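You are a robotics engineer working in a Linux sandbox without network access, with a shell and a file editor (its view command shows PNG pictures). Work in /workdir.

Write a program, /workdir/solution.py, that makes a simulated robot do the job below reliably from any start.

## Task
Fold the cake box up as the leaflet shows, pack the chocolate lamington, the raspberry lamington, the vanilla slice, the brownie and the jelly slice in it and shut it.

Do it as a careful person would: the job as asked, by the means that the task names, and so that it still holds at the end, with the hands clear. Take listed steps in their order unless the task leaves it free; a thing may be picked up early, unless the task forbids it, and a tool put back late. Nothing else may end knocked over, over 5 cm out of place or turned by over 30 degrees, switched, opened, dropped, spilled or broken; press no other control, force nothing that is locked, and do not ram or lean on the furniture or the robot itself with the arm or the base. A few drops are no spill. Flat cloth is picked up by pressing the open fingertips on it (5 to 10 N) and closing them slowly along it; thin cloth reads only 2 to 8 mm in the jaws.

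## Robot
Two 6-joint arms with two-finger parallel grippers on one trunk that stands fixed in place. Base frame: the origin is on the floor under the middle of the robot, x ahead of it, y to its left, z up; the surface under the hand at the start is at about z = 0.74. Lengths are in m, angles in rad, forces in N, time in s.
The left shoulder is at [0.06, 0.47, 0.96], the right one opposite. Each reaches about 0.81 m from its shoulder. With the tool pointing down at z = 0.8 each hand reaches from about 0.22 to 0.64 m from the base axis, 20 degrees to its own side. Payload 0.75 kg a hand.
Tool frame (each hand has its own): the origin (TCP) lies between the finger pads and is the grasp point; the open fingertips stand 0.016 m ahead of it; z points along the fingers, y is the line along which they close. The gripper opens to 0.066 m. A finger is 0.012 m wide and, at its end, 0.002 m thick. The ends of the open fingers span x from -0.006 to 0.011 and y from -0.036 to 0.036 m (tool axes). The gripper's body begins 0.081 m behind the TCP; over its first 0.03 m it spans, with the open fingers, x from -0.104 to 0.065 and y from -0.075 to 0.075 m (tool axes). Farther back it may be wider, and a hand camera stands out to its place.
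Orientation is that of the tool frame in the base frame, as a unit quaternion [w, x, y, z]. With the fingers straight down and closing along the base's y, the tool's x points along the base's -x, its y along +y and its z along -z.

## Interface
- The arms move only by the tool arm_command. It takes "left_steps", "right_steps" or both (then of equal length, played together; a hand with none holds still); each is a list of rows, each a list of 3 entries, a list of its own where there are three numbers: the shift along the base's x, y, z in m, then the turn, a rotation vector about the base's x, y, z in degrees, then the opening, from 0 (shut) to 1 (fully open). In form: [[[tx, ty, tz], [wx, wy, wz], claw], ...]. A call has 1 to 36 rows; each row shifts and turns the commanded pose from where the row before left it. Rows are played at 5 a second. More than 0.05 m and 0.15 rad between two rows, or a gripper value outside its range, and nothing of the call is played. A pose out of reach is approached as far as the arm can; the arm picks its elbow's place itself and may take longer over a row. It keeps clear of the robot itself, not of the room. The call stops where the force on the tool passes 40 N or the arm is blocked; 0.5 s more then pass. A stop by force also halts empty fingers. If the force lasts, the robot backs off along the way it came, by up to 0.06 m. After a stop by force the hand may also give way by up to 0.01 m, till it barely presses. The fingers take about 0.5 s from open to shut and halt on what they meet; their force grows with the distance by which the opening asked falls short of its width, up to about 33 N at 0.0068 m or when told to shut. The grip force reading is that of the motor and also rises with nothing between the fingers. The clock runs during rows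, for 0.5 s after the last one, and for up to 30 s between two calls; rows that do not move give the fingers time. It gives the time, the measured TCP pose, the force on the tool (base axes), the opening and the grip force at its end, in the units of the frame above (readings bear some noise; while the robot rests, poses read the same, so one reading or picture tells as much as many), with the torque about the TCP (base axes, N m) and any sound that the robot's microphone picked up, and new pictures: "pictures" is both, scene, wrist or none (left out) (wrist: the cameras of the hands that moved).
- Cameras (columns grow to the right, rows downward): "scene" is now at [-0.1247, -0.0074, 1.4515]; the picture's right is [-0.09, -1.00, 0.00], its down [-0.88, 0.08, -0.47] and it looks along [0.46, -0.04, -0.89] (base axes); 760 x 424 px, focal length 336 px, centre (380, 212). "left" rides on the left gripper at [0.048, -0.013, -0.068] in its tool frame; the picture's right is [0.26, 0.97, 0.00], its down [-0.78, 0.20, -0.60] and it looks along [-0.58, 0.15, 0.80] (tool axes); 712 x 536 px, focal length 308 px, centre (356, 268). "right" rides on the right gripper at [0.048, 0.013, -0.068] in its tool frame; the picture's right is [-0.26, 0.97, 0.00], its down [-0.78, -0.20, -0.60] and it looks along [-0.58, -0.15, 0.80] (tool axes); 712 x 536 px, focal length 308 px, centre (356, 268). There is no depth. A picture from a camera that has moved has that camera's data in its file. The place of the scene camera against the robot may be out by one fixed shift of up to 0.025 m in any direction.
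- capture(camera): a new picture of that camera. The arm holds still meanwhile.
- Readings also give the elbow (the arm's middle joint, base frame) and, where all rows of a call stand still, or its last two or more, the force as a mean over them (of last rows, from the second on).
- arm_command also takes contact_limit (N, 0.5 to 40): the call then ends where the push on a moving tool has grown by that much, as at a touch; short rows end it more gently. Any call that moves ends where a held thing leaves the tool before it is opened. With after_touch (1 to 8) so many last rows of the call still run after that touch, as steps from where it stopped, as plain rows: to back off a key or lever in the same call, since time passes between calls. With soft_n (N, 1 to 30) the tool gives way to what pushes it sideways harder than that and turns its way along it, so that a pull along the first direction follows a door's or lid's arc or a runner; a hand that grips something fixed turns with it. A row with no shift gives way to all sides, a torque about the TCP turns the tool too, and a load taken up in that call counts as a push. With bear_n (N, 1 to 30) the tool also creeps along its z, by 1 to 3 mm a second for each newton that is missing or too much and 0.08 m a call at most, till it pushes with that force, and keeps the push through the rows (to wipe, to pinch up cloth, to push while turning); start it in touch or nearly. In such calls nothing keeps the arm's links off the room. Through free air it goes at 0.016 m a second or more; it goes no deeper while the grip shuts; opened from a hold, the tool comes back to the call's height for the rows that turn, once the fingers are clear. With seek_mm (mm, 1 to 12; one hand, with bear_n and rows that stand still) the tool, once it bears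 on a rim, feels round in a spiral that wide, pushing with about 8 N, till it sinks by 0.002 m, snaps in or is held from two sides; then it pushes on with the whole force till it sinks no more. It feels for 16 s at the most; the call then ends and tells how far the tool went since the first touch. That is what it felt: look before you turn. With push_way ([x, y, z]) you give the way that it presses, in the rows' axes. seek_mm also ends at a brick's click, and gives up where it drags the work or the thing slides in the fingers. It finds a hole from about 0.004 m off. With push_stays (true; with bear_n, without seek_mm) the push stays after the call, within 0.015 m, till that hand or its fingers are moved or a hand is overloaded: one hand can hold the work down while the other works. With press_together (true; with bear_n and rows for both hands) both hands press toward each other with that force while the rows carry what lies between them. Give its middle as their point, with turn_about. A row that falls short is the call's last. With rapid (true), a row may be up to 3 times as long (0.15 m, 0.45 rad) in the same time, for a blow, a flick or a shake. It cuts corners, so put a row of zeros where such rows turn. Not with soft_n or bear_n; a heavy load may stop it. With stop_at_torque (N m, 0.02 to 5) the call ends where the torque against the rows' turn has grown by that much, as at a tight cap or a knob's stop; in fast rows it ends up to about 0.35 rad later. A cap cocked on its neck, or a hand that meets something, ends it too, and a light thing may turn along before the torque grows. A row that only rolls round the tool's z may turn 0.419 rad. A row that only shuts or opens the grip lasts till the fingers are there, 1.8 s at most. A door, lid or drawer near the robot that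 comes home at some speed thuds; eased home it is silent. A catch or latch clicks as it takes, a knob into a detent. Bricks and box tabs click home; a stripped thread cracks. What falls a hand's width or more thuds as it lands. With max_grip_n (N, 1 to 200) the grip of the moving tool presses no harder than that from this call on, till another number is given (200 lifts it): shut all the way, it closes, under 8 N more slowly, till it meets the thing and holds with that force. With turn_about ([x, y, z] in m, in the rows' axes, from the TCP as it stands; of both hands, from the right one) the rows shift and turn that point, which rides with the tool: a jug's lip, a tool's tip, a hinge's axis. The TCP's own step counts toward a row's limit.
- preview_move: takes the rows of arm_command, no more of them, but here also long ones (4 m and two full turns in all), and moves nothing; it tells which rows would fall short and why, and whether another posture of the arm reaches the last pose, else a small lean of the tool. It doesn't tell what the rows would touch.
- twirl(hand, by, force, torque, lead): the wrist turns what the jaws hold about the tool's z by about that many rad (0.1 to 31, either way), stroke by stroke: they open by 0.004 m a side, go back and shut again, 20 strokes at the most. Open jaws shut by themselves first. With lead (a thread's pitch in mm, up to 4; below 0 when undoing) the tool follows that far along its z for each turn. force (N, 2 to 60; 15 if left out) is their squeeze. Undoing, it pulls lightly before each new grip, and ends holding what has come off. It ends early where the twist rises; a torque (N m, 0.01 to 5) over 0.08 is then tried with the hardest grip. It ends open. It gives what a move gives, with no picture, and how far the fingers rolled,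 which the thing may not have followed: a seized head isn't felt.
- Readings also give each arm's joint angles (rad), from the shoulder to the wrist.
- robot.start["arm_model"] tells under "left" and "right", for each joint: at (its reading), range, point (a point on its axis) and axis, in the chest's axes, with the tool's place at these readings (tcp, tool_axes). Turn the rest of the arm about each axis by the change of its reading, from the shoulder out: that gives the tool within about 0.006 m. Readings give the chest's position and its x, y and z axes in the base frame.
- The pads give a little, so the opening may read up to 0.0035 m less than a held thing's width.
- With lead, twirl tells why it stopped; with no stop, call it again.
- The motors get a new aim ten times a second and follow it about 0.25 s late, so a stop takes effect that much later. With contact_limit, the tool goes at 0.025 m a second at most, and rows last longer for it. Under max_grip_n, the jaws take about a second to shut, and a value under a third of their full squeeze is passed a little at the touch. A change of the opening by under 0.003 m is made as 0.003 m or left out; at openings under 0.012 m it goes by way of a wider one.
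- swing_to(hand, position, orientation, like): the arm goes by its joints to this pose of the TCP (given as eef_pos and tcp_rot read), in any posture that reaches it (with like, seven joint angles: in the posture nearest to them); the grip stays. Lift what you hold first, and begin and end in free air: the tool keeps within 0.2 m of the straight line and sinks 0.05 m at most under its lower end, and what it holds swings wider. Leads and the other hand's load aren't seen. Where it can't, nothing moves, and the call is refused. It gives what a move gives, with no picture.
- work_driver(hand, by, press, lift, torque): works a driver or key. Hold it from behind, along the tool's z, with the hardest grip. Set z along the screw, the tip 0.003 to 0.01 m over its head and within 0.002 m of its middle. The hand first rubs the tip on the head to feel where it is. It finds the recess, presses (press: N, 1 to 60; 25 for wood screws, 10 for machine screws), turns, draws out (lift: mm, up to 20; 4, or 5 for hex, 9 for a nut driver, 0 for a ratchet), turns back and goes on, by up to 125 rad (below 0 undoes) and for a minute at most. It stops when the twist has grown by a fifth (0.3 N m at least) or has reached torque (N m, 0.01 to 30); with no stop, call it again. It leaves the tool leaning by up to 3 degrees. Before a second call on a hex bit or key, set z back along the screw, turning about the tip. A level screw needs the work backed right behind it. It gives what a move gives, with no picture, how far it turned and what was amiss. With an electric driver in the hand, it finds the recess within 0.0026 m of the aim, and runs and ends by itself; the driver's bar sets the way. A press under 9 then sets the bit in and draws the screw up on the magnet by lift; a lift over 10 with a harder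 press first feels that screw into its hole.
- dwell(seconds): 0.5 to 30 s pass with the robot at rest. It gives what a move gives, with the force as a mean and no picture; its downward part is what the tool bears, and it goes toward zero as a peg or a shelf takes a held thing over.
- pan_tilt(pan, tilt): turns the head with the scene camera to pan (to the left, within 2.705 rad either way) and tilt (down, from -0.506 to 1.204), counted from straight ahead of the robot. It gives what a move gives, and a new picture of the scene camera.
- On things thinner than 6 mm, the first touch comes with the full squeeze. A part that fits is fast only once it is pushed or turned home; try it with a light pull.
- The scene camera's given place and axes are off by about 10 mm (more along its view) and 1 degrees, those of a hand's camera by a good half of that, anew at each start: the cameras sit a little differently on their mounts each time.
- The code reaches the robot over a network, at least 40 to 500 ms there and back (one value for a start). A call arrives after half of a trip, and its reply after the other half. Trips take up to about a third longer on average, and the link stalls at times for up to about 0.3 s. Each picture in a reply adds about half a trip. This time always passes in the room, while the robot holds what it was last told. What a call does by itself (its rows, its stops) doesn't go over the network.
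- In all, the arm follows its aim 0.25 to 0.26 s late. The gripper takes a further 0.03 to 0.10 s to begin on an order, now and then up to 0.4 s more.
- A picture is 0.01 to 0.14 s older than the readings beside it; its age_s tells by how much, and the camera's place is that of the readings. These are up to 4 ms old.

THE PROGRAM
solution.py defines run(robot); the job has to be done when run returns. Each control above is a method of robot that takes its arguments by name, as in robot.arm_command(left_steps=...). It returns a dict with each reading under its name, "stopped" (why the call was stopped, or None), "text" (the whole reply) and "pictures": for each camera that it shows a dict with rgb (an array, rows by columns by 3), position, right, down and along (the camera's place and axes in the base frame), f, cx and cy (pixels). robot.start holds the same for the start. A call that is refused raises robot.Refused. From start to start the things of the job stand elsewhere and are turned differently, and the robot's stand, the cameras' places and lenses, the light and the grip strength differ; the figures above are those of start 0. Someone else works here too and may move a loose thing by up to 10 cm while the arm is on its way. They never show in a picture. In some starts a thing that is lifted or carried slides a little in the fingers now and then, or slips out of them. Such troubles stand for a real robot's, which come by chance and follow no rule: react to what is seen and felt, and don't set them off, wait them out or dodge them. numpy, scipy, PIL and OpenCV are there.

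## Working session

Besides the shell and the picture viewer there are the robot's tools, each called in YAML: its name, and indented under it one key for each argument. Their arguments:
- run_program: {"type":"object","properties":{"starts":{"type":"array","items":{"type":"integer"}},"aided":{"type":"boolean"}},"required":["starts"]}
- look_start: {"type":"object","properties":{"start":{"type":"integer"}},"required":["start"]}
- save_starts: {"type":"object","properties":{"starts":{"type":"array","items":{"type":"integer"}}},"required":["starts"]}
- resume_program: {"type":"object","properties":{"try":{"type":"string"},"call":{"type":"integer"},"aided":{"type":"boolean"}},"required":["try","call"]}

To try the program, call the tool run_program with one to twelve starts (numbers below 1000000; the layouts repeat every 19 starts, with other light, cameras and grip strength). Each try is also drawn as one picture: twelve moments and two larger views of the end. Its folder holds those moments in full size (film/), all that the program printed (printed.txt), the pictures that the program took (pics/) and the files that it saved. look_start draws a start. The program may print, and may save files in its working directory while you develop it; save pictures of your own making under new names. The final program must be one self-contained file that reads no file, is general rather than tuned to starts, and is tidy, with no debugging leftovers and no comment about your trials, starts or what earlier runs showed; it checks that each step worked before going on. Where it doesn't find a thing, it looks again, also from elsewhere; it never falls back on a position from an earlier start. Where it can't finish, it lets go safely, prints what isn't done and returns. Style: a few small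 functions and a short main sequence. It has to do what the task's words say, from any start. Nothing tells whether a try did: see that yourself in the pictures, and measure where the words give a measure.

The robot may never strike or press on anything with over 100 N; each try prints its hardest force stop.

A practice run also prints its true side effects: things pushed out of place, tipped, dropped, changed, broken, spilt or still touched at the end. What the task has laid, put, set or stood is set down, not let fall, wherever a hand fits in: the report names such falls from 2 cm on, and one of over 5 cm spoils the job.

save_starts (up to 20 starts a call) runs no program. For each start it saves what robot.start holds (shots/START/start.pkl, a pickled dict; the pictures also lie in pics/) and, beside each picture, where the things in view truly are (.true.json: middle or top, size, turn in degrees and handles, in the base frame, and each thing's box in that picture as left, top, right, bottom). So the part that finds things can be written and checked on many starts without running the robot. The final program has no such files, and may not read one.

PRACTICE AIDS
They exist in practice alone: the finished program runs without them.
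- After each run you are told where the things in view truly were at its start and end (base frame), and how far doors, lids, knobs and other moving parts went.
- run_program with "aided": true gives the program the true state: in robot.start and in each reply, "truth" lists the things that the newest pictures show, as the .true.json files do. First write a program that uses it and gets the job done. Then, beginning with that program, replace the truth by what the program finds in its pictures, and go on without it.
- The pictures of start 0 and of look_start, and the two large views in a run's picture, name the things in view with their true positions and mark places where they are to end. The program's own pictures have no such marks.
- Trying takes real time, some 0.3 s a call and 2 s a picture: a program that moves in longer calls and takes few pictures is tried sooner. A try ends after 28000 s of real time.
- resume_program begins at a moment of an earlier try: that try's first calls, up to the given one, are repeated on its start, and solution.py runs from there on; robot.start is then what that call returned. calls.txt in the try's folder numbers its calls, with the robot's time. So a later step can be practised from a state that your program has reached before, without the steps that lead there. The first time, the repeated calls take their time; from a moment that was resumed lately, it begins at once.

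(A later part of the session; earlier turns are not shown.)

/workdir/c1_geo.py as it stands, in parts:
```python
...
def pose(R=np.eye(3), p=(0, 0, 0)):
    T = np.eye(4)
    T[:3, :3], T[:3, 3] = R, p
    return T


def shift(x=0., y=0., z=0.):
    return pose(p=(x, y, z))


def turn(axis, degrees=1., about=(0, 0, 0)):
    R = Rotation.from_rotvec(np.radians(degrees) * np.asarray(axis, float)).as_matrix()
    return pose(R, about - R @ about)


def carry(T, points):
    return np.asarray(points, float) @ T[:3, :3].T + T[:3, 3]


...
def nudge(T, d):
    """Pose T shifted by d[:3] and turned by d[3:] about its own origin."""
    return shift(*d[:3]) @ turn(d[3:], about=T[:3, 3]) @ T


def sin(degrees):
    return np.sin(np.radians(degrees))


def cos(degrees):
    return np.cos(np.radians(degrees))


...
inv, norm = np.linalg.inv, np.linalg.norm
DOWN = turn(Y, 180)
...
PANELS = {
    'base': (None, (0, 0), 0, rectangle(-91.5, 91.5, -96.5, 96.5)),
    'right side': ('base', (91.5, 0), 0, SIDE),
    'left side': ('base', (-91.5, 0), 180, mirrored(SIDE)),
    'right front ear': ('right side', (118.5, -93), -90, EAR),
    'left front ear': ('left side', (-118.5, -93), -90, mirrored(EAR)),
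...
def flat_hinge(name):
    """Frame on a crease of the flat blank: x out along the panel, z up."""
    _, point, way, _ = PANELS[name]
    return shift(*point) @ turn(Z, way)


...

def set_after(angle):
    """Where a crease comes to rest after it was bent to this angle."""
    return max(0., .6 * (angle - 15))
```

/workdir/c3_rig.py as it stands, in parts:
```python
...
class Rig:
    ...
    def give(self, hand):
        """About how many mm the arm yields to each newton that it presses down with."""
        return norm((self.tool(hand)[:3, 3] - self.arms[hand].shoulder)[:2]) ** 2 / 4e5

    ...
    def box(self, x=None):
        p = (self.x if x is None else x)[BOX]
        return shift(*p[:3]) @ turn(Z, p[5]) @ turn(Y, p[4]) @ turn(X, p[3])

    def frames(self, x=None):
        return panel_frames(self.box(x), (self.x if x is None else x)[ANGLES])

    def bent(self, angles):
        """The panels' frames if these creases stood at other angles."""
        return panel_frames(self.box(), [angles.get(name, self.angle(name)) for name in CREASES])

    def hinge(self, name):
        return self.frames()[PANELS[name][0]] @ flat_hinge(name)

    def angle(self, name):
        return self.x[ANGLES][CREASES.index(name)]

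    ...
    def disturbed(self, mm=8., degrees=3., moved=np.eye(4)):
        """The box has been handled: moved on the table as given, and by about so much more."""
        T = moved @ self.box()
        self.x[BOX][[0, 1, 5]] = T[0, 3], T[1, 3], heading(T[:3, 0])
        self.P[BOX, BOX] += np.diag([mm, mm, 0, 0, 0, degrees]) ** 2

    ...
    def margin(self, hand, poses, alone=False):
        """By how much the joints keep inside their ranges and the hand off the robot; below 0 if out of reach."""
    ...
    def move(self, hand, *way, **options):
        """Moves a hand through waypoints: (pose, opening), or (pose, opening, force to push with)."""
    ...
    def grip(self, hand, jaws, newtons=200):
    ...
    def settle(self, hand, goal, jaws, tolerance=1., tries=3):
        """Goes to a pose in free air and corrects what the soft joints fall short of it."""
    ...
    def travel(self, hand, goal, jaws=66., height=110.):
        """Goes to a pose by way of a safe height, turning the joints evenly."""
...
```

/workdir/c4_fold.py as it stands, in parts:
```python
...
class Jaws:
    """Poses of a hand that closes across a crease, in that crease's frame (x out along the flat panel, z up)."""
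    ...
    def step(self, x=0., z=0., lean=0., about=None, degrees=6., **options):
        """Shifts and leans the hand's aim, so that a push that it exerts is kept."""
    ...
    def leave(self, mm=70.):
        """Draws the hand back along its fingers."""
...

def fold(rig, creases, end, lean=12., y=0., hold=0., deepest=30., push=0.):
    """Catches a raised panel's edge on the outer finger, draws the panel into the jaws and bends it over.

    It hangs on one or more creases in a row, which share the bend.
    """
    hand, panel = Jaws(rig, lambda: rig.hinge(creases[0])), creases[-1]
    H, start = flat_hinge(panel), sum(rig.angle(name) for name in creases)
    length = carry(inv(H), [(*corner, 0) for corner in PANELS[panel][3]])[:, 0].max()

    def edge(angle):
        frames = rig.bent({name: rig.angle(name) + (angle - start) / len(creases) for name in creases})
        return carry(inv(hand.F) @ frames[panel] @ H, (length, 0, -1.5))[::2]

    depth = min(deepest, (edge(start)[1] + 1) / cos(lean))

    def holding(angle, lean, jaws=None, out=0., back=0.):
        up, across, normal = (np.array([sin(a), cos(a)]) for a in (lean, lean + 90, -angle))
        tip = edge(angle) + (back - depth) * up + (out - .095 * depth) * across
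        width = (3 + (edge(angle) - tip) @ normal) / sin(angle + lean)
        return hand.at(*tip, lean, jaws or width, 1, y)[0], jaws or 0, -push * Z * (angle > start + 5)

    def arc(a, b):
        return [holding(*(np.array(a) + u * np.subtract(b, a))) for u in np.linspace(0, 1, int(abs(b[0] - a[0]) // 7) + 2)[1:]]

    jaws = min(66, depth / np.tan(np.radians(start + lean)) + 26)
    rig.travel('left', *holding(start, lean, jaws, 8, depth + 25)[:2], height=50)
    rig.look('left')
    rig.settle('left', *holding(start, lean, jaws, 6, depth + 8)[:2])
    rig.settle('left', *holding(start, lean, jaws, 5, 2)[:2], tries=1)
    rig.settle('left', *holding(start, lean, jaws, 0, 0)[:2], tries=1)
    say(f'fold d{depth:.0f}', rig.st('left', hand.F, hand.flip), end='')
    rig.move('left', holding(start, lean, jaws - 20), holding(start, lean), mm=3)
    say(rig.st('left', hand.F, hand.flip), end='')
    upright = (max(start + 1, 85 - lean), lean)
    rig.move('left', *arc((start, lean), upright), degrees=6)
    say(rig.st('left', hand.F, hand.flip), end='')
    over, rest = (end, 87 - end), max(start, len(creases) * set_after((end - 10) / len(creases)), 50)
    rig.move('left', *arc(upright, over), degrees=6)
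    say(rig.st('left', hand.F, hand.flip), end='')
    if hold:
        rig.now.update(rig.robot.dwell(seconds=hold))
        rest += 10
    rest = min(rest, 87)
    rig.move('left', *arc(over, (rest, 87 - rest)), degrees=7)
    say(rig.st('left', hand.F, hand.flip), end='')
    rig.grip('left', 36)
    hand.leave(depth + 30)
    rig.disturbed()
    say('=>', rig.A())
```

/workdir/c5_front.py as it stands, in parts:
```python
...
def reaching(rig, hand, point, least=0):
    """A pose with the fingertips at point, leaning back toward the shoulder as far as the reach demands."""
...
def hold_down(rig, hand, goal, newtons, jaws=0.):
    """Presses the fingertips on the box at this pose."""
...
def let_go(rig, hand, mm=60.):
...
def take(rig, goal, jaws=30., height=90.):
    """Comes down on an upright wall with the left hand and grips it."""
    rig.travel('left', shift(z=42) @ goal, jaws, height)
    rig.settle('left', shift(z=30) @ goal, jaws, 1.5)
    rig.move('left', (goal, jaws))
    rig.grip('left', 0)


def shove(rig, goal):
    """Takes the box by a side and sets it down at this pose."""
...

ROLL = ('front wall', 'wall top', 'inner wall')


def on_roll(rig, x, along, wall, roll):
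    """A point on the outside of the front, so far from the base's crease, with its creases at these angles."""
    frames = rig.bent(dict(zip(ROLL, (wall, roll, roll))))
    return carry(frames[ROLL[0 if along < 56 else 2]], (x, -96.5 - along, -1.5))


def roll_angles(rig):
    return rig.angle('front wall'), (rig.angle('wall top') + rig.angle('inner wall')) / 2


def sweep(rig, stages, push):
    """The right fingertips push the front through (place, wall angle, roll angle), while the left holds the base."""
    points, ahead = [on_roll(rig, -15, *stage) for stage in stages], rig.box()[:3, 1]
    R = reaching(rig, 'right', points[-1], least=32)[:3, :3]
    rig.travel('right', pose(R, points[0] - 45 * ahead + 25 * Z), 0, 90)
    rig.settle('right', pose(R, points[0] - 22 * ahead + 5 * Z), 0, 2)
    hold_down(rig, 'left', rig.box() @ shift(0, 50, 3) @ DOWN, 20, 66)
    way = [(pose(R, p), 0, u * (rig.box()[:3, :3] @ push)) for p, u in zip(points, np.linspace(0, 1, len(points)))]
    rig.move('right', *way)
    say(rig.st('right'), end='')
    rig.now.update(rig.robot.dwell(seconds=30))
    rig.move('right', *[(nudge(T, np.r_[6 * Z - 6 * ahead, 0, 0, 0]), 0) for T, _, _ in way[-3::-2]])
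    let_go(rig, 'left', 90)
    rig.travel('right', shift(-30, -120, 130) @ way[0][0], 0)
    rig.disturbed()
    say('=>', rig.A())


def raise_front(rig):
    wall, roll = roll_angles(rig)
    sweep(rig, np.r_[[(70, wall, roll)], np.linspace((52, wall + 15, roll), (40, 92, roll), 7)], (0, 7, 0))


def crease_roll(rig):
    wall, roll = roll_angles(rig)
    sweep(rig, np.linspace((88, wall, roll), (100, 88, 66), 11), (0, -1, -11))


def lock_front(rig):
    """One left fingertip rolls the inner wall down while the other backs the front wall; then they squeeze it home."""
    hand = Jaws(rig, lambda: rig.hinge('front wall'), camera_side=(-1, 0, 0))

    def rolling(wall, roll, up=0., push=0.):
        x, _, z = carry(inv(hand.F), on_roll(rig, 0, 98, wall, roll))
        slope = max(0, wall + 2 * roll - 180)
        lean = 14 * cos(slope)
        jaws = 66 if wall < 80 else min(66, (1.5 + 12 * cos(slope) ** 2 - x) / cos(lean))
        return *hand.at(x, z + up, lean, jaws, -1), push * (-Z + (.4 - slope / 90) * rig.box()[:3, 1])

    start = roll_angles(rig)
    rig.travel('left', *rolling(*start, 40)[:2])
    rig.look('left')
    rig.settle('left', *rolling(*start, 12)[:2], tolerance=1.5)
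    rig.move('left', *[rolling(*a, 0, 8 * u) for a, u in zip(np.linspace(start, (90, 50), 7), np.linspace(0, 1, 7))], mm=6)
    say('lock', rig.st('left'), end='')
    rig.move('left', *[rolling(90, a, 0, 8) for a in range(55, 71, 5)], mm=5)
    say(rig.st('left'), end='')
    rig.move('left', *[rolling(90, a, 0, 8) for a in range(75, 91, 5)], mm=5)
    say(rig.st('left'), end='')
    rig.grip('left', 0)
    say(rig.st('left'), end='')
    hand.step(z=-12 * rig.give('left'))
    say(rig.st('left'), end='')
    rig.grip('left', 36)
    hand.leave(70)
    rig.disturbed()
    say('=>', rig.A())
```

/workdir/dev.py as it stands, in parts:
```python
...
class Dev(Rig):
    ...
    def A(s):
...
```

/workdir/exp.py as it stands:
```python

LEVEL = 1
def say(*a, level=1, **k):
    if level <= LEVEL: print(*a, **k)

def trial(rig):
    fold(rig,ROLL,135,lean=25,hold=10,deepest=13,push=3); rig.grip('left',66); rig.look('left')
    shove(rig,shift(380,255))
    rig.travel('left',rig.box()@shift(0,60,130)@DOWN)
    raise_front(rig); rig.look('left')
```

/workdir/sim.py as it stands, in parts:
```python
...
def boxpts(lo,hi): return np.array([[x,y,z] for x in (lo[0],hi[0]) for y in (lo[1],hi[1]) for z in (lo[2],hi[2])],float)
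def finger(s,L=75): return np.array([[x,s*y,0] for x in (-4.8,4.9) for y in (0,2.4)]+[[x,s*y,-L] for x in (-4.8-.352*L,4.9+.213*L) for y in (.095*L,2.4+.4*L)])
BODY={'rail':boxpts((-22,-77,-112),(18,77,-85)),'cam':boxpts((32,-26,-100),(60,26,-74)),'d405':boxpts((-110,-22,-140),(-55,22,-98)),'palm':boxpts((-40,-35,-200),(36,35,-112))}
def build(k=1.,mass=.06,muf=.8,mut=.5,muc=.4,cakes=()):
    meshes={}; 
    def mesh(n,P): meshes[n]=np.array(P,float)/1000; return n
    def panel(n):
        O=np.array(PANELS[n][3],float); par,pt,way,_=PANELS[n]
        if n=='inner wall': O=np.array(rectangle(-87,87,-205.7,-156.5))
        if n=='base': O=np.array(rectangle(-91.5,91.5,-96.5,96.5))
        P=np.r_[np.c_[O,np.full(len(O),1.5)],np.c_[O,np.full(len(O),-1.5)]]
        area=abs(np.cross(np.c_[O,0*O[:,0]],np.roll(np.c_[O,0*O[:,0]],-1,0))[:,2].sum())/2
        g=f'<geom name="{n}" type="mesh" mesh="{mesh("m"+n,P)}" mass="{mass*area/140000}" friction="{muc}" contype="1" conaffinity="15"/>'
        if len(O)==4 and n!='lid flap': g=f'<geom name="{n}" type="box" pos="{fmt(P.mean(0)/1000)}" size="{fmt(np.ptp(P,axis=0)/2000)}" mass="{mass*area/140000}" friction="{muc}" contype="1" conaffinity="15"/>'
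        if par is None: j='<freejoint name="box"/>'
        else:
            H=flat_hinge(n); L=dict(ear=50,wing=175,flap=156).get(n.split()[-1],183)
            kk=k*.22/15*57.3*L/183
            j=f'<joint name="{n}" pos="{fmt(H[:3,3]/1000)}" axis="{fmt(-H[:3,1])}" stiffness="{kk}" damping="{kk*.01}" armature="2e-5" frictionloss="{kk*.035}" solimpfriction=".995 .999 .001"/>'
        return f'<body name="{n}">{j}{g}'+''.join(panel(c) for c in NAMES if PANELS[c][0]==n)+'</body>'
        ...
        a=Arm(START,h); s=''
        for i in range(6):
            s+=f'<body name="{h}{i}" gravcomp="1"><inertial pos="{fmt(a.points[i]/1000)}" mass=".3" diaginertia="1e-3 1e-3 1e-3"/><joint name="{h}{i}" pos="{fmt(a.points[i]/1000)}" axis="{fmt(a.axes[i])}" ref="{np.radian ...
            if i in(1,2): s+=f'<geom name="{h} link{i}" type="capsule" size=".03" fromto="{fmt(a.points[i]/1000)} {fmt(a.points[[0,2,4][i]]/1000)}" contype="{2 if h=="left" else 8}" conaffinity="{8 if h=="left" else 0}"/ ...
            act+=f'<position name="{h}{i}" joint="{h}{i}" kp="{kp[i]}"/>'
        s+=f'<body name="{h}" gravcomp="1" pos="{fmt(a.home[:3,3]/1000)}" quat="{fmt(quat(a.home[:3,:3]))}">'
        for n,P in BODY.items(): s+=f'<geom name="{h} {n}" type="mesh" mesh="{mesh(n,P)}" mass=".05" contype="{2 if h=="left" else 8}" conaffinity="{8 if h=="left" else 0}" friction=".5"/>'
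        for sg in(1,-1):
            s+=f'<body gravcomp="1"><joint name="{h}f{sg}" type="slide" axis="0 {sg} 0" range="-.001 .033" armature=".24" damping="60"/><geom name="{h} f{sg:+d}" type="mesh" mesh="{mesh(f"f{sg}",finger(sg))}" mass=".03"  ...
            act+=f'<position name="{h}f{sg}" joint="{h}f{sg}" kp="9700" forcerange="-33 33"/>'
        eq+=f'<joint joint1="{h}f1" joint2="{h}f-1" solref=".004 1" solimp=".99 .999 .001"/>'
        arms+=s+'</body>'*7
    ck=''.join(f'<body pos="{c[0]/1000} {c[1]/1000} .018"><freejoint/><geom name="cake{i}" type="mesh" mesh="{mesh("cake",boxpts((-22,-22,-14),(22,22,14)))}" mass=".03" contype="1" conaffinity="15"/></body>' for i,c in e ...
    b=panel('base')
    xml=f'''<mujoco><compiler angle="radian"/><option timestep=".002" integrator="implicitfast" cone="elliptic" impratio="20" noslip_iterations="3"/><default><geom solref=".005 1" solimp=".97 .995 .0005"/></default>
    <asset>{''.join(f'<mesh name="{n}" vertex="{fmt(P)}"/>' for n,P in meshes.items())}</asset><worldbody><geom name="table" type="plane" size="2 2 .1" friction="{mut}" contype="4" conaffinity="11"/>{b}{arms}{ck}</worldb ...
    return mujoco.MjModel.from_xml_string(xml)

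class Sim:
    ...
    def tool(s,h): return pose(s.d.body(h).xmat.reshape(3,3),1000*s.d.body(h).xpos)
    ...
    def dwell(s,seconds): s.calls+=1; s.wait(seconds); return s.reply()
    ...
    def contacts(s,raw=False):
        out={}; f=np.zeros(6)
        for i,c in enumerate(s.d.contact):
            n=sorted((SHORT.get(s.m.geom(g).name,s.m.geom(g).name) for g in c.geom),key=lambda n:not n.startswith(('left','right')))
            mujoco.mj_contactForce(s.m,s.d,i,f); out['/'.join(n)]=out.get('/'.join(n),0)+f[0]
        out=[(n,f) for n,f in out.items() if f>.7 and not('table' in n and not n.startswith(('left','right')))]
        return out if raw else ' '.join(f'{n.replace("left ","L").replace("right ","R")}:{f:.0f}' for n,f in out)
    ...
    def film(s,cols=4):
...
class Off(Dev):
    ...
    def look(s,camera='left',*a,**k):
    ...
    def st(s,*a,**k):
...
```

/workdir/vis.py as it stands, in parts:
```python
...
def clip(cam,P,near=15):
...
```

```bash
cd /workdir; python3 - <<'E'
s=open('sim.py').read()
s=s.replace("kk=k*.22/15*57.3*L/183","kk=k*.22/15*57.3*L/183*(wt if n=='wall top' else 1)").replace("def build(k=1.,","def build(k=1.,wt=1.15,")
open('sim.py','w').write(s)
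s=open('c1_geo.py').read()
s+='''

def shared(rest, total):
    """How creases in a row share a bend: they spring alike, and the last one yields to what is too much for that."""
    spring = 15 + .75 * np.maximum(rest, 0)
    angles = rest + spring * np.clip((total - sum(rest)) / sum(spring), 0, 1)
    angles[-1] += total - sum(angles)
    return angles
'''
open('c1_geo.py','w').write(s)
s=open('c4_fold.py').read()
a=s.index("def fold(rig")
s=s[:a]+'''def fold(rig, creases, end, lean=12., y=0., hold=0., deepest=30., push=0.):
    """Catches a raised panel's edge on the outer finger, draws the panel into the jaws and bends it over.

    It hangs on one or more creases in a row, which share the bend.
    """
    hand, H = Jaws(rig, lambda: rig.hinge(creases[0])), flat_hinge(creases[-1])
    length = carry(inv(H), [(*corner, 0) for corner in PANELS[creases[-1]][3]])[:, 0].max()
    rest = np.array([rig.angle(name) for name in creases])
    start, peak = rest.sum(), shared(rest, end)

    def edge(angles):
        return carry(inv(hand.F) @ rig.bent(dict(zip(creases, angles)))[creases[-1]] @ H, (length, 0, -1.5))[::2]

    depth = min(deepest, (edge(rest)[1] + 1) / cos(lean))

    def holding(angles, lean, jaws=None, out=0., back=0.):
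        up, across, normal = (np.array([sin(a), cos(a)]) for a in (lean, lean + 90, -sum(angles)))
        tip = edge(angles) + (back - depth) * up + (out - .095 * depth) * across
        width = (3 + (edge(angles) - tip) @ normal) / sin(sum(angles) + lean)
        return hand.at(*tip, lean, jaws or width, 1, y)[0], jaws or 0, -push * Z * (sum(angles) > start + 5)

    jaws = min(66, depth / np.tan(np.radians(start + lean)) + 26)
    rig.travel('left', *holding(rest, lean, jaws, 8, depth + 25)[:2], height=50)
    rig.look('left')
    rig.settle('left', *holding(rest, lean, jaws, 6, depth + 8)[:2])
    rig.settle('left', *holding(rest, lean, jaws, 5, 2)[:2], tries=1)
    rig.settle('left', *holding(rest, lean, jaws, 0, 0)[:2], tries=1)
    say(f'fold d{depth:.0f}', rig.st('left', hand.F, hand.flip), end='')
    rig.move('left', holding(rest, lean, jaws - 20), holding(rest, lean), mm=3)
    say(rig.st('left', hand.F, hand.flip), end='')
    rig.move('left', *[holding(shared(rest, a), min(lean, 87 - a)) for a in np.linspace(start, end, 18)[1:]], degrees=6)
    say(rig.st('left', hand.F, hand.flip), end='')
    if hold:
        rig.now.update(rig.robot.dwell(seconds=hold))
    after = np.maximum(rest, set_after(peak - 4, hold))
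    rig.move('left', *[holding(a, 87 - sum(a)) for a in np.linspace(peak, after, 10)[1:]], degrees=7)
    say(rig.st('left', hand.F, hand.flip), end='')
    rig.grip('left', 36)
    hand.leave(depth + 30)
    rig.disturbed()
    say('=>', rig.A())
'''
open('c4_fold.py','w').write(s)
s=open('c1_geo.py').read()
s=s.replace('''def set_after(angle):
    """Where a crease comes to rest after it was bent to this angle."""
    return max(0., .6 * (angle - 15))''','''def set_after(angle, hold=0.):
    """Where a crease comes to rest after it was bent to this angle and held for so many seconds."""
    return np.maximum(0., (.6 + .003 * hold) * (angle - 15))''')
open('c1_geo.py','w').write(s)
s=open('c5_front.py').read()
a=s.index("ROLL = (")
s=s[:a]+'''ROLL = ('front wall', 'wall top', 'inner wall')


def on_roll(rig, angles, along, x=0.):
    """A point on the outside of the inner wall, so far from its crease, with the front's creases at these angles."""
    return carry(rig.bent(dict(zip(ROLL, angles)))['inner wall'], (x, -156.5 - along, -1.5))


def raise_front(rig, end=80):
    """The right fingertips push the front wall up, while the left holds the base."""
    rest, ahead = np.array([rig.angle(name) for name in ROLL]), rig.box()[:3, 1]
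    stages = np.r_[[rest], np.linspace(rest + [18, 5, 7], (end, rest[1] + 6, rest[2] + 7), 7)]
    points = [on_roll(rig, angles, along, -15) for angles, along in zip(stages, np.linspace(16, 6, 8))]
    R = reaching(rig, 'right', points[-1], least=32)[:3, :3]
    rig.travel('right', pose(R, points[0] - 45 * ahead + 25 * Z), 0, 90)
    rig.settle('right', pose(R, points[0] - 22 * ahead + 5 * Z), 0, 2)
    hold_down(rig, 'left', rig.box() @ shift(0, 50, 3) @ DOWN, 20, 66)
    way = [(pose(R, p), 0, u * 4 * ahead) for p, u in zip(points, np.linspace(0, 1, len(points)))]
    rig.move('right', *way)
    say(rig.st('right'), end='')
    rig.now.update(rig.robot.dwell(seconds=20))
    rig.move('right', *[(nudge(T, np.r_[6 * Z - 6 * ahead, 0, 0, 0]), 0) for T, _, _ in way[-3::-2]])
    let_go(rig, 'left', 90)
    rig.travel('right', shift(-30, -120, 130) @ way[0][0], 0)
    rig.disturbed()
    say('=>', rig.A())


def lock_front(rig, along=32):
    """Rolls the inner wall over the ears and down, with the other finger behind the front wall, and squeezes it home."""
    hand = Jaws(rig, lambda: rig.hinge('front wall'), camera_side=(-1, 0, 0))
    rest, ahead = np.array([rig.angle(name) for name in ROLL]), rig.box()[:3, 1]

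    def at(angles, lean, jaws, finger, push=0 * Z, along=along, off=0.):
        x, _, z = carry(inv(hand.F), on_roll(rig, angles, along)) + off * np.array([sin(sum(angles)), 0, -cos(sum(angles))])
        return *hand.at(x, z, lean, jaws, finger), push

    def rolling(angles):
        slope = max(0, sum(angles) - 180)
        lean, x = 14 * cos(slope), carry(inv(hand.F), on_roll(rig, angles, along))[0]
        jaws = min(66, (1.5 + 12 * cos(slope) ** 2 + 53 * cos(angles[0]) - x) / cos(lean))
        return at(angles, lean, jaws, -1, 8 * (-Z + (.2 - slope / 110) * ahead))

    rig.travel('left', *at(rest, 88 - sum(rest), 36, 1, along=75, off=16)[:2])
    rig.look('left')
    rig.settle('left', *at(rest, 88 - sum(rest), 36, 1, along=60, off=16)[:2])
    rig.settle('left', *at(rest, 88 - sum(rest), 36, 1, off=16)[:2], tries=1)
    rig.grip('left', 0)
    say('lock', rig.st('left'), end='')
    rig.move('left', *[at(shared(rest, a), 87 - a, 0, 1, -2 * Z) for a in np.linspace(sum(rest), 148, 8)], degrees=6)
    say(rig.st('left'), end='')
    level = shared(rest, 176)
    rig.move('left', at(shared(rest, 148), -58, 14, 1, -3 * Z),
             *[at(shared(rest, a), lean, jaws, 1, -newtons * Z) for a, lean, jaws, newtons in
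               np.linspace((150, -52, 30, 4), (176, 10, 30, 8), 8)], degrees=6)
    say(rig.st('left'), end='')
    rig.move('left', at(level, 10, 4, 1, -8 * Z), at(level, -8, 4, -1, -8 * Z, along + 6), at(level, -8, 66, -1, -8 * Z, along + 6), mm=4, degrees=5)
    say(rig.st('left'), end='')
    along += 6
    rig.move('left', at(level, 14, 66, -1, -8 * Z, along), *[rolling(a) for a in np.linspace(level, (90, 50, 80), 5)], mm=5)
    say(rig.st('left'), end='')
    rig.move('left', *[rolling(a) for a in np.linspace((90, 50, 80), (90, 90, 90), 6)[1:]], mm=5)
    say(rig.st('left'), end='')
    rig.grip('left', 0)
    say(rig.st('left'), end='')
    hand.step(z=-12 * rig.give('left'))
    say(rig.st('left'), end='')
    rig.grip('left', 36)
    hand.leave(70)
    rig.disturbed()
    say('=>', rig.A())
'''
s=s.replace("push=0 * Z, along=along, off=0.)","push=0 * Z, along=32, off=0.)").replace("def lock_front(rig, along=32)","def lock_front(rig)").replace("on_roll(rig, angles, along))[0]\n        jaws","on_roll(rig, angles, 38))[0]\n        jaws").replace("(.2 - slope / 110) * ahead))","(.2 - slope / 110) * ahead), 38)").replace("along + 6","38").replace("    along += 6\n","").replace("-8 * Z, along), *[roll","-8 * Z, 38), *[roll")
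open('c5_front.py','w').write(s)
E
cat > t1.py <<'E'
exec(open('sim.py').read()); exec(open('exp.py').read())
sim=Sim((400,380,0),dict(RS=83,LS=82,RFE=83,LFE=76,FW=21,LBE=-10)); rig=Off(sim)
sim.zoom=1.3; sim.centre=(400,170,70)
trial(rig); rig.shots=True; lock_front(rig); print(sim.peak); sim.film(4)
E
sed -i 's/fold(rig,ROLL,135,lean=25,hold=10/fold(rig,ROLL,145,lean=25,hold=10/' exp.py
python3 t1.py | sed 's/ \[/\n[/g; s/RS=8. LS=8.//; s/LBE=-*[0-9]*//' | cut -c1-220
```

```text
fold d13 
[9](98,-0,26 w39 g0 F0,-0,5 b-0,-0,-0 y-0  RFE=83 LFE=76  FW=21 | )
[10](89,2,33 w6 g33 F-9,-9,9 b1,-0,-0 y-0 RS=83 LS=82 RFE=83 LFE=76 LBE=-10 FW=10 WT=11 IW=21 | Lf+1/IW:35 Lf-1/IW:30)
[11](-2,-4,63 w2 g33 F-0,-6,8 b-3,27,3 y-1 RS=83 LS=78 RFE=82 LFE=76 LBE=-10 FW=43 WT=13 IW=83 | BW/RBE:2 Lf+1/IW:27 Lf-1/IW:19)
[13](78,-3,47 w2 g33 F-11,-10,4 b-7,-24,14 y1 RS=82 LS=75 RFE=80 LFE=74 LBE=-9 FW=22 IW=39 LID=2 | Lf+1/IW:33 Lf-1/IW:33)=> RS=82 LS=75 RFE=80 LFE=74 LBE=-9 FW=23 IW=39
shove 
[21](-103,-98,32 w2 g33 F-6,7,12 b-9,-98,-0 y-0  RFE=80 LFE=74  FW=23 IW=39 | Lf+1/LS:33 Lf-1/LS:33)[5.1 3.2 0.  0.  0.  0.6] RS=80 LS=84 RFE=80 LFE=74 LBE=-9 FW=23 IW=39
hold 
[32](-0,51,3 w66 g0 F-1,1,30 b0,-0,-0 y0  RFE=80 LFE=74  FW=23 IW=39 | Lf+1/base:6 Lf-1/base:18)

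[33](-6,-104,70 w0 g15 F-15,-35,3 b1,-0,-0 y0 RS=79 LS=75 RFE=86 LFE=85  FW=75 WT=6 IW=56 | Lf+1/base:9 Lf-1/base:16 Rf-1/IW:3)=> RS=79 LS=75 RFE=85 LFE=80 LBE=-9 FW=41 WT=2 IW=48
lock 
[44](-1,-140,72 w2 g33 F-0,1,5 b-0,-0,0 y-0 RS=79 LS=75 RFE=85 LFE=80  FW=41 WT=3 IW=50 | Lf+1/IW:33 Lf-1/IW:33)
[45](-3,-95,71 w2 g33 F0,-0,8 b-2,5,-0 y-1 RS=79 LS=75 RFE=84 LFE=80 LBE=-8 FW=61 WT=9 IW=75 | Lf+1/IW:33 Lf-1/IW:32)
[46](-10,-79,66 w30 g1 F-8,6,11 b-6,14,-0 y-2 RS=79 LS=75 RFE=84 LFE=80 LBE=-8 FW=51 WT=12 IW=90 LW=2 | Lf-1/IW:7)
[47](-4,-99,60 w66 g0 F-10,9,4 b-7,31,-0 y-1 RS=79 LS=76 RFE=84 LFE=79 LBE=-8 FW=39 WT=2 IW=51 LW=2 | )
[48](-10,-90,26 w45 g0 F9,-10,-5 b-7,31,-0 y-1 RS=79 LS=76 RFE=84 LFE=79 LBE=-8 FW=39 WT=2 IW=51 LW=2 | )
[49](-12,-98,23 w20 g33 F5,-3,11 b-6,29,-0 y-1 RS=79 LS=76 RFE=84 LFE=79 LBE=-8 FW=45 WT=7 IW=50 LW=2 | Lf+1/FW:34 Lf-1/WT:7 Lf-1/IW:23)
[50](-12,-98,24 w20 g33 F4,-3,12 b-6,29,-0 y-0 RS=79 LS=76 RFE=84 LFE=79 LBE=-8 FW=45 WT=7 IW=50 LW=2 | Lf+1/FW:34 Lf-1/WT:8 Lf-1/IW:22)
[51](-9,-99,24 w20 g33 F-1,4,20 b-4,28,0 y-0 RS=78 LS=76 RFE=84 LFE=79 LBE=-8 FW=45 WT=10 IW=51 LW=2 | Lf+1/FW:45 Lf-1/WT:11 Lf-1/IW:20)=> RS=78 LS=76 RFE=84 LFE=79 LBE=-8 FW=31 WT=2 IW=51 LW=2
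{}
```

View /workdir/a.png

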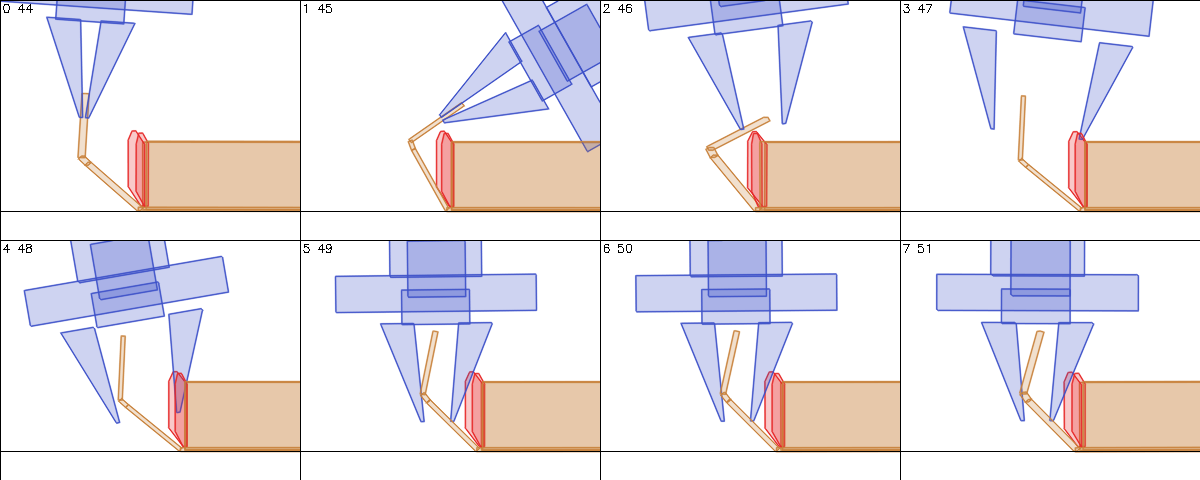

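```bash
cd /workdir; python3 - <<'E'
s=open('c5_front.py').read()
a=s.index("def raise_front"); b=s.index("    R = reaching(rig, 'right', points[-1]")
s=s[:a]+'''def raise_front(rig, end=88):
    """The right fingertips push the front wall up, while the left holds the base."""
    rest, ahead = np.array([rig.angle(name) for name in ROLL]), rig.box()[:3, 1]
    stages = np.r_[[rest - [4, 0, 0]], np.linspace(rest + [10, 4, 4], (end, rest[1] + 7, rest[2] + 6), 8)]
    points = [on_roll(rig, angles, 36, -15) for angles in stages]
'''+s[b:]
s=s.replace("points[0] - 45 * ahead + 25 * Z), 0, 90)","points[0] - 45 * ahead + 45 * Z), 0, 90)").replace("points[0] - 22 * ahead + 5 * Z), 0, 2)","points[0] - 25 * ahead), 0, 2)").replace("u * 4 * ahead","u * 2 * ahead").replace("seconds=20))\n    rig.move('right'","seconds=30))\n    rig.move('right'")
s=s.replace("for T, _, _ in way[-3::-2]])","for T, _, _ in way[-2:2:-1]])").replace("shift(-30, -120, 130) @ way[0][0], 0)","shift(-30, -120, 90) @ way[3][0], 0)")
open('c5_front.py','w').write(s)
E
cat > exp.py <<'E'

LEVEL = 1
def say(*a, level=1, **k):
    if level <= LEVEL: print(*a, **k)

def trial(rig):
    shove(rig,shift(380,275)@turn(Z,-10))
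    rig.travel('left',rig.box()@shift(0,60,130)@DOWN)
    raise_front(rig); rig.look('left')
    lock_front(rig); rig.grip('left',66); rig.look('left')
E
cat > t1.py <<'E'
exec(open('sim.py').read()); exec(open('exp.py').read())
sim=Sim((400,380,0),dict(RS=83,LS=82,RFE=83,LFE=76,FW=21,LBE=-10)); rig=Off(sim)
sim.zoom=1.3; sim.centre=(370,170,70); sim.view=(80,0); rig.shots=True
trial(rig); print(sim.peak); sim.film(4)
E
cat > f.sh <<'E'
sed 's/ \[/\n[/g; s/LBE=-*[0-9]*//' | grep -v '^ *$' | cut -c1-200
E
python3 t1.py | sh f.sh
```

```text
shove 
[5](-109,-88,32 w2 g33 F-6,5,9 b-16,-103,-0 y-9 RS=83 LS=85 RFE=83 LFE=76  FW=18 | Lf+1/LS:33 Lf-1/LS:33)[3.9 1.8 0.  0.  0.  0.6] RS=83 LS=84 RFE=83 LFE=76 LBE=-10 FW=18
hold 
[16](-1,51,3 w66 g0 F0,0,28 b0,-0,-0 y0 RS=83 LS=84 RFE=83 LFE=76  FW=18 | Lf+1/base:11 Lf-1/base:11)
[17](-22,-89,98 w0 g14 F-15,-59,-1 b0,-0,-0 y-0 RS=83 LS=84 RFE=83 LFE=76  FW=13 WT=-2 IW=-2 | Lf+1/base:12 Lf-1/base:12)=> RS=83 LS=84 RFE=83 LFE=76 LBE=-10 FW=14 WT=-2 IW=-2
[22] left hand out of reach
[ -11.4   35.2 -153.6   17.1    5.5    0. ]
[23] left hand out of reach
[ -12.    36.  -158.    17.9    5.9    0.1]
[24] left hand out of reach
[ -14.4   38.5 -160.5   18.5    6.9    0.2]
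lock 
[25](72,-136,166 w0 g14 F4,-4,1 b-0,-0,-0 y-0 RS=83 LS=84 RFE=83 LFE=76  FW=14 WT=-2 IW=-2 | Llink2/Rd405:4) 
[26] left hand out of reach
[ -12.2   25.5 -107.5   11.6    5.6    0. ]
[26](-7,-134,60 w0 g14 F-3,2,-0 b-0,-0,-0 y-0 RS=83 LS=84 RFE=83 LFE=76  FW=14 WT=-2 IW=-2 | )
[27](-6,-96,39 w30 g0 F-10,8,5 b-0,-0,-0 y-0 RS=83 LS=84 RFE=83 LFE=76 LBE=-10 FW=14 WT=-2 IW=-2 | )
[28](-4,-131,40 w66 g0 F-10,8,5 b-0,-0,-0 y-0 RS=83 LS=84 RFE=83 LFE=76 LBE=-10 FW=14 WT=-2 IW=-2 | )
[29](-8,-91,26 w45 g0 F10,-8,-5 b-0,-0,-0 y-0 RS=83 LS=84 RFE=83 LFE=76 LBE=-10 FW=14 WT=-2 IW=-2 | )
[30](-15,-116,13 w10 g0 F10,-7,-6 b-0,-0,-0 y-0 RS=83 LS=84 RFE=83 LFE=76 LBE=-10 FW=14 WT=-2 IW=-2 | )
[31](-15,-116,13 w0 g14 F10,-7,-6 b-0,-0,-0 y-0 RS=83 LS=84 RFE=83 LFE=76 LBE=-10 FW=14 WT=-2 IW=-2 | )
[32](-12,-118,13 w0 g14 F4,-3,2 b-0,-0,0 y-0 RS=83 LS=84 RFE=83 LFE=76 LBE=-10 FW=14 WT=-2 IW=-2 | )=> RS=83 LS=84 RFE=83 LFE=76 LBE=-10 FW=14 WT=-2 IW=-2
{'left link2/right f+1': (30, 22), 'left link2/right d405': (27, 24), 'left link2/right rail': (30, 26), 'left link2/right f-1': (5, 26), 'left palm/right f-1': (22, 26)}
```

View /workdir/a.png

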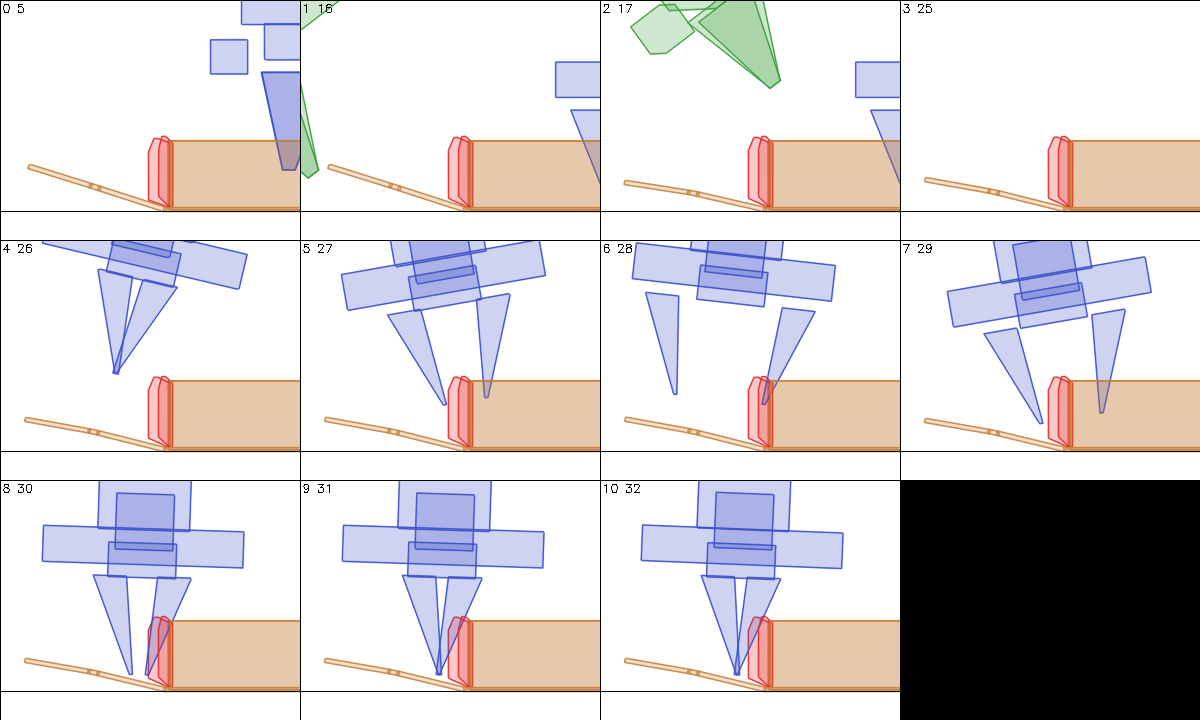

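```bash
cd /workdir; python3 - <<'E'
s=open('c5_front.py').read()
a=s.index("    stages = np.r_[[rest - [4"); b=s.index("    rig.travel('right', pose(R, points[0] - 45")
s=s[:a]+'''    stages = np.r_[[rest], np.linspace(rest + [8, 3, 3], (end, rest[1] + 7, rest[2] + 6), 8)]
    slopes = np.maximum(stages.sum(1), 64)
    points = [on_roll(rig, a, 49, -15) + (14 * cos(slope) - 5) * ahead - 14 * sin(slope) * Z for a, slope in zip(stages, slopes)]
    R = reaching(rig, 'right', points[-1], least=44)[:3, :3]
'''+s[b:]
s=s.replace("way = [(pose(R, p), 0, u * 2 * ahead) for p, u in zip(points, np.linspace(0, 1, len(points)))]","way = [(pose(R, p), 0, 3 * ahead) for p in points]")
s=s.replace("points[0] - 25 * ahead), 0, 2)","points[0] - 15 * ahead), 0, 2)").replace("points[0] - 45 * ahead + 45 * Z)","points[0] - 35 * ahead + 35 * Z)")
s=s.replace("    rig.move('right', *way)\n","    rig.move('right', *way[:2])\n    say(rig.st('right'), end='')\n    rig.move('right', *way[2:])\n")
open('c5_front.py','w').write(s)
E
sed -i 's/sim.zoom=1.3; sim.centre=(370,170,70)/sim.zoom=1.1; sim.centre=(370,140,70)/' t1.py; python3 t1.py | sh f.sh
```

```text
shove 
[5](-109,-88,32 w2 g33 F-6,5,9 b-16,-103,-0 y-9 RS=83 LS=85 RFE=83 LFE=76  FW=18 | Lf+1/LS:33 Lf-1/LS:33)[3.9 1.8 0.  0.  0.  0.6] RS=83 LS=84 RFE=83 LFE=76 LBE=-10 FW=18
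hold 
[16](-1,51,3 w66 g0 F0,0,28 b0,-0,-0 y0 RS=83 LS=84 RFE=83 LFE=76  FW=18 | Lf+1/base:11 Lf-1/base:11)
[17](-10,-200,41 w0 g14 F-3,-17,2 b3,1,-0 y1 RS=83 LS=84 RFE=83 LFE=76  FW=22 | Lf+1/base:15 Lf-1/base:20 Rf-1/IW:18)
[18](-1,-96,106 w0 g15 F-5,-27,5 b9,3,-0 y3 RS=81 LS=75 RFE=87 LFE=86 LBE=-10 FW=79 WT=12 IW=14 RW=2 | Lf+1/base:11 Lf-1/base:23 Rf-1/IW:4)=> RS=81 LS=74 RFE=86 LFE=81 LBE=-10 FW=46 WT=2 IW=3 RW=2
lock 
[30](0,-156,67 w2 g33 F-1,1,4 b0,-0,0 y0 RS=81 LS=74 RFE=86 LFE=81  FW=46 WT=2 IW=4 RW=2 | Lf+1/IW:33 Lf-1/IW:33)
[31](-3,-58,72 w0 g30 F1,-0,7 b-2,36,6 y-1 RS=80 LS=75 RFE=89 LFE=88 LBE=-8 FW=86 WT=14 IW=42 LID=2 RW=2 | BW/RBE:1 Lf-1/WT:29 Lf+1/IW:27 Lf-1/IW:7)
[32](-5,-41,58 w30 g0 F-11,7,4 b-2,108,0 y0 RS=80 LS=75 RFE=86 LFE=81 LBE=-8 FW=48 WT=2 IW=19 | )
[33](-3,-75,59 w66 g0 F-11,7,4 b-1,100,-0 y-0 RS=80 LS=75 RFE=86 LFE=81 LBE=-8 FW=45 WT=2 IW=19 | )
[34](-5,-84,23 w45 g1 F0,1,7 b-1,91,2 y-1 RS=80 LS=75 RFE=86 LFE=81 LBE=-8 FW=24 IW=18 BW=-2 | Lf+1/IW:2)
[35](-4,-95,16 w13 g13 F9,-3,3 b-1,66,33 y-1 RS=80 LS=76 RFE=85 LFE=81 LBE=-8 FW=20 WT=10 IW=57 BW=-3 | Lf+1/IW:17 Lf-1/IW:11)
[36](-13,-118,18 w1 g33 F3,-3,3 b-11,35,11 y0 RS=80 LS=76 RFE=78 LFE=74 LBE=-9 FW=20 WT=9 IW=64 BW=-3 LID=-2 | Lf+1/WT:39 Lf+1/IW:16 Lf-1/IW:47)
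[37](-12,-121,16 w1 g33 F-3,1,9 b-11,32,15 y0 RS=80 LS=76 RFE=77 LFE=73 LBE=-9 FW=22 WT=10 IW=65 BW=-3 LID=-2 | Lf+1/WT:20 Lf-1/WT:20 Lf+1/IW:13 Lf-1/IW:5)=> RS=80 LS=76 RFE=77 LFE=73 LBE=-9 FW=35 WT=
{}
```

View /workdir/a.png

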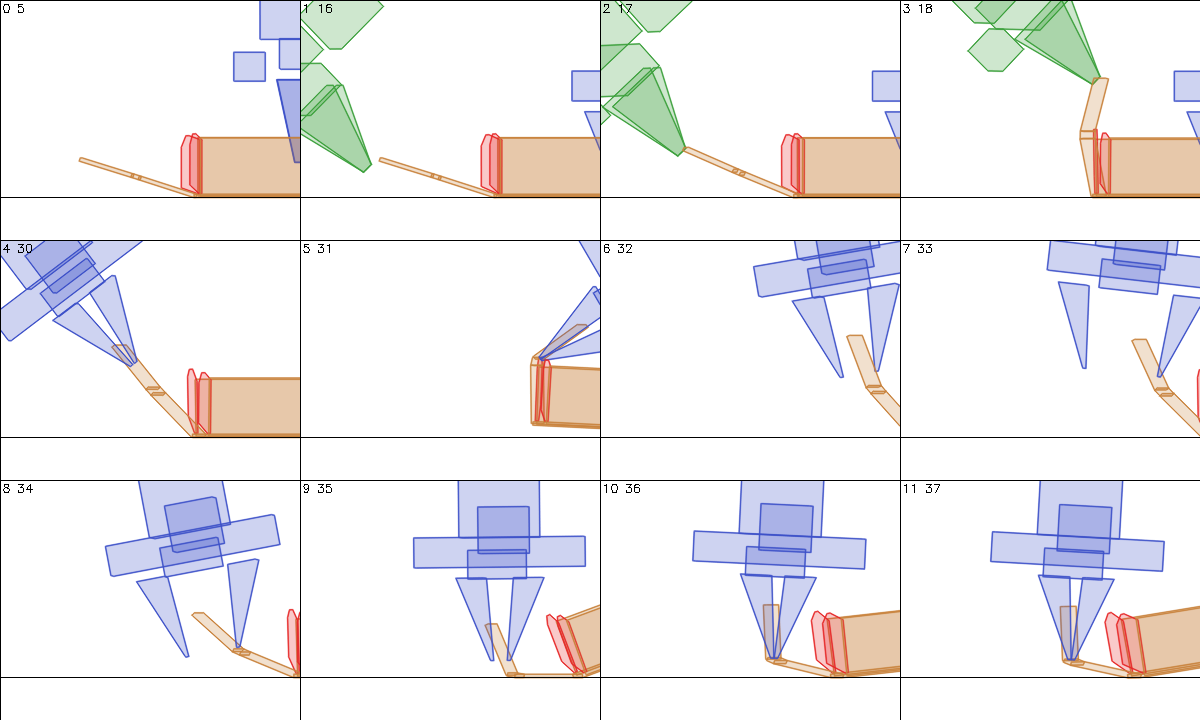

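```bash
cd /workdir
cp c5_front.py old/c5_twohand.py
python3 - <<'E'
s=open('sim.py').read()
s=s.replace('''conaffinity="{8 if h=="left" else 0}"/></body>'
            act''','''conaffinity="{8 if h=="left" else 0}"/><geom name="{h} f{sg:+d}p" type="box" size="{pad/1000} .0012 .002" pos="0 {sg*.0012} -.002" mass=".001" friction="{muf}" contype="{2 if h=="left" else 8}" conaffinity="0"/></body>'
            act''')
s=s.replace("def build(k=1.,","def build(k=1.,pad=4.8,").replace("[[x,s*y,0] for x in (-4.8,4.9) for y in (0,2.4)]","[[x,s*y,-.5] for x in (-4.8,4.9) for y in (.4,2.4)]")
s=s.replace("boxpts((-22,-77,-112),(18,77,-85))","boxpts((-22,-77,-120),(18,77,-92))").replace("boxpts((32,-26,-100),(60,26,-74))","boxpts((32,-26,-105),(60,26,-82))")
s=s.replace("SHORT.get(s.m.geom(g).name,s.m.geom(g).name)","SHORT.get(s.m.geom(g).name,s.m.geom(g).name.replace('1p','1'))")
open('sim.py','w').write(s)
s=open('c5_front.py').read()
a=s.index("ROLL = (")
s=s[:a]+'''def tip_over(rig, wall, end=88, hold=25, newtons=14):
    """Bends a flat wall up: holds the box by the top corner of a side and tips it over onto that wall."""
    F, side = rig.hinge(wall), 'left side'
    corner = carry(inv(F) @ rig.frames()[side], (-134.5, 84 * np.sign(PANELS[wall][1][1]), 0))
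    grasp = shift(*corner) @ turn(Y, -33) @ turn(Z, 180) @ DOWN

    def at(angle, share):
        return F @ turn(Y, angle) @ grasp, 0, share * newtons * (.4 * cos(angle) * F[:3, 0] - Z)

    say(rig.margin('left', [at(a, 0)[0] for a in range(0, end, 11)]))
    take(rig, at(0, 0)[0])
    say('tip', rig.st('left'), end='')
    way = [at(a, min(1, 1.4 - a / 110)) for a in np.linspace(0, end, 13)]
    for i in range(0, 12, 3):
        rig.move('left', *way[i:i + 4], degrees=6)
        say(rig.st('left'), end='')
    rig.now.update(rig.robot.dwell(seconds=hold))
    rig.move('left', *[at(a, .3 * a / end) for a in np.linspace(end, 0, 13)[1:]], degrees=8)
    say(rig.st('left'), end='')
    rig.grip('left', 30)
    rig.move('left', (rig.tool('left') @ shift(z=-60), 30))
    rig.disturbed()
    say('=>', rig.A())


'''+s[a:]
s=s.replace("rig.travel('left', shift(z=42) @ goal, jaws, height)\n    rig.settle('left', shift(z=30) @ goal, jaws, 1.5)","rig.travel('left', goal @ shift(z=-45), jaws, height)\n    rig.settle('left', goal @ shift(z=-32), jaws, 1.5)")
open('c5_front.py','w').write(s)
E
cat > t1.py <<'E'
exec(open('sim.py').read()); exec(open('exp.py').read())
sim=Sim((400,380,0),dict(RS=83,LS=82,RFE=83,LFE=76,FW=0,LBE=-10),pad=float(sys.argv[1])); rig=Off(sim)
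sim.zoom=.9; sim.centre=(370,270,90); sim.view=(90,0); rig.shots=True
tip_over(rig,'front wall'); rig.look(); lock_front(rig); print(sim.peak); sim.film(4)
E
python3 t1.py 4.8 | sh f.sh
```

```text
16.658506439382705
tip 
[4](-97,-84,44 w3 g33 F-7,2,10 b-5,1,0 y1 RS=82 LS=89 RFE=83 LFE=76  | Lf+1/LS:33 Lf-1/LS:33)
[5](-98,-101,45 w3 g33 F-10,11,22 b-11,-3,26 y4 RS=82 LS=87 RFE=83 LFE=77 LBE=-10 FW=16 BW=-3 | Lf+1/LS:33 Lf-1/LS:33)
[6](-98,-121,41 w3 g33 F-7,10,21 b-9,-25,64 y4 RS=82 LS=85 RFE=83 LFE=82 LBE=-10 FW=42 BW=-3 | Lf+1/LS:32 Lf-1/LS:34)
[7](-97,-137,28 w3 g33 F-5,9,16 b-6,-62,90 y4 RS=81 LS=84 RFE=85 LFE=86 LBE=-10 FW=69 BW=-2 | Lf+1/LS:32 Lf-1/LS:34)
[8](-98,-145,13 w3 g33 F-5,8,15 b-6,-96,98 y5 RS=80 LS=83 RFE=90 LFE=90 LBE=-10 FW=91 | Lf+1/LS:32 Lf-1/LS:34 FW/LFE:1)
[10](-99,-84,44 w3 g33 F0,-0,11 b-5,-1,1 y-1 RS=80 LS=89 RFE=87 LFE=87 LBE=-10 FW=50 | Lf+1/LS:33 Lf-1/LS:33)=> RS=80 LS=83 RFE=87 LFE=82 LBE=-10 FW=50
lock 
[17](0,-154,74 w2 g33 F-0,-0,5 b0,0,0 y0 RS=80 LS=82 RFE=87 LFE=82  FW=50 IW=3 | Lf+1/IW:33 Lf-1/IW:33)
[18](-1,-61,78 w3 g33 F-9,-3,12 b-1,5,-0 y-1 RS=79 LS=79 RFE=93 LFE=93 LBE=-10 FW=91 WT=14 IW=43 | FW/RFE:1 FW/LFE:1 Lf+1/IW:31 Lf-1/IW:35)
[19](0,-37,64 w30 g0 F-10,5,12 b0,10,-0 y-1 RS=79 LS=79 RFE=93 LFE=93 LBE=-10 FW=91 WT=14 IW=78 | IW/RFE:2 WT/LFE:1 IW/LFE:3 Lf-1/IW:7)
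[20](-0,-68,64 w66 g0 F-11,5,10 b-1,16,-0 y-1 RS=79 LS=79 RFE=92 LFE=92 LBE=-10 FW=91 WT=14 IW=79 | IW/RFE:1 IW/LFE:2 Lf+1/IW:5)
[21](0,-64,36 w46 g5 F-5,5,24 b-0,16,-0 y-1 RS=81 LS=81 RFE=89 LFE=89 LBE=-10 FW=89 WT=15 IW=105 | FW/RFE:2 WT/RFE:35 IW/RFE:58 WT/LFE:34 IW/LFE:67 Lf+1/IW:18)
[22](3,-89,20 w13 g17 F7,2,8 b2,3,2 y-0 RS=81 LS=80 RFE=89 LFE=89 LBE=-10 FW=89 WT=27 IW=142 BW=-2 | FW/RFE:6 WT/RFE:120 IW/RFE:146 FW/LFE:6 WT/LFE:131 IW/LFE:154 Lf-1/FW:14 Lf+1/IW:20)
[23](-4,-107,19 w6 g33 F2,0,6 b-5,-10,0 y-0 RS=81 LS=79 RFE=100 LFE=99 LBE=-10 FW=85 WT=28 IW=153 | IW/RFE:2 IW/LFE:4 FW/IW:30 Lf-1/FW:33 Lf+1/IW:34)
[24](-4,-107,18 w6 g33 F-2,2,14 b-5,-10,-0 y-0 RS=81 LS=79 RFE=100 LFE=100 LBE=-10 FW=85 WT=28 IW=153 | IW/RFE:3 IW/LFE:5 FW/IW:32 Lf-1/FW:31 Lf+1/IW:35)=> RS=80 LS=78 RFE=92 LFE=92 LBE=-10 FW=46 WT=2
{'left d405/LS': (1, 8)}
```

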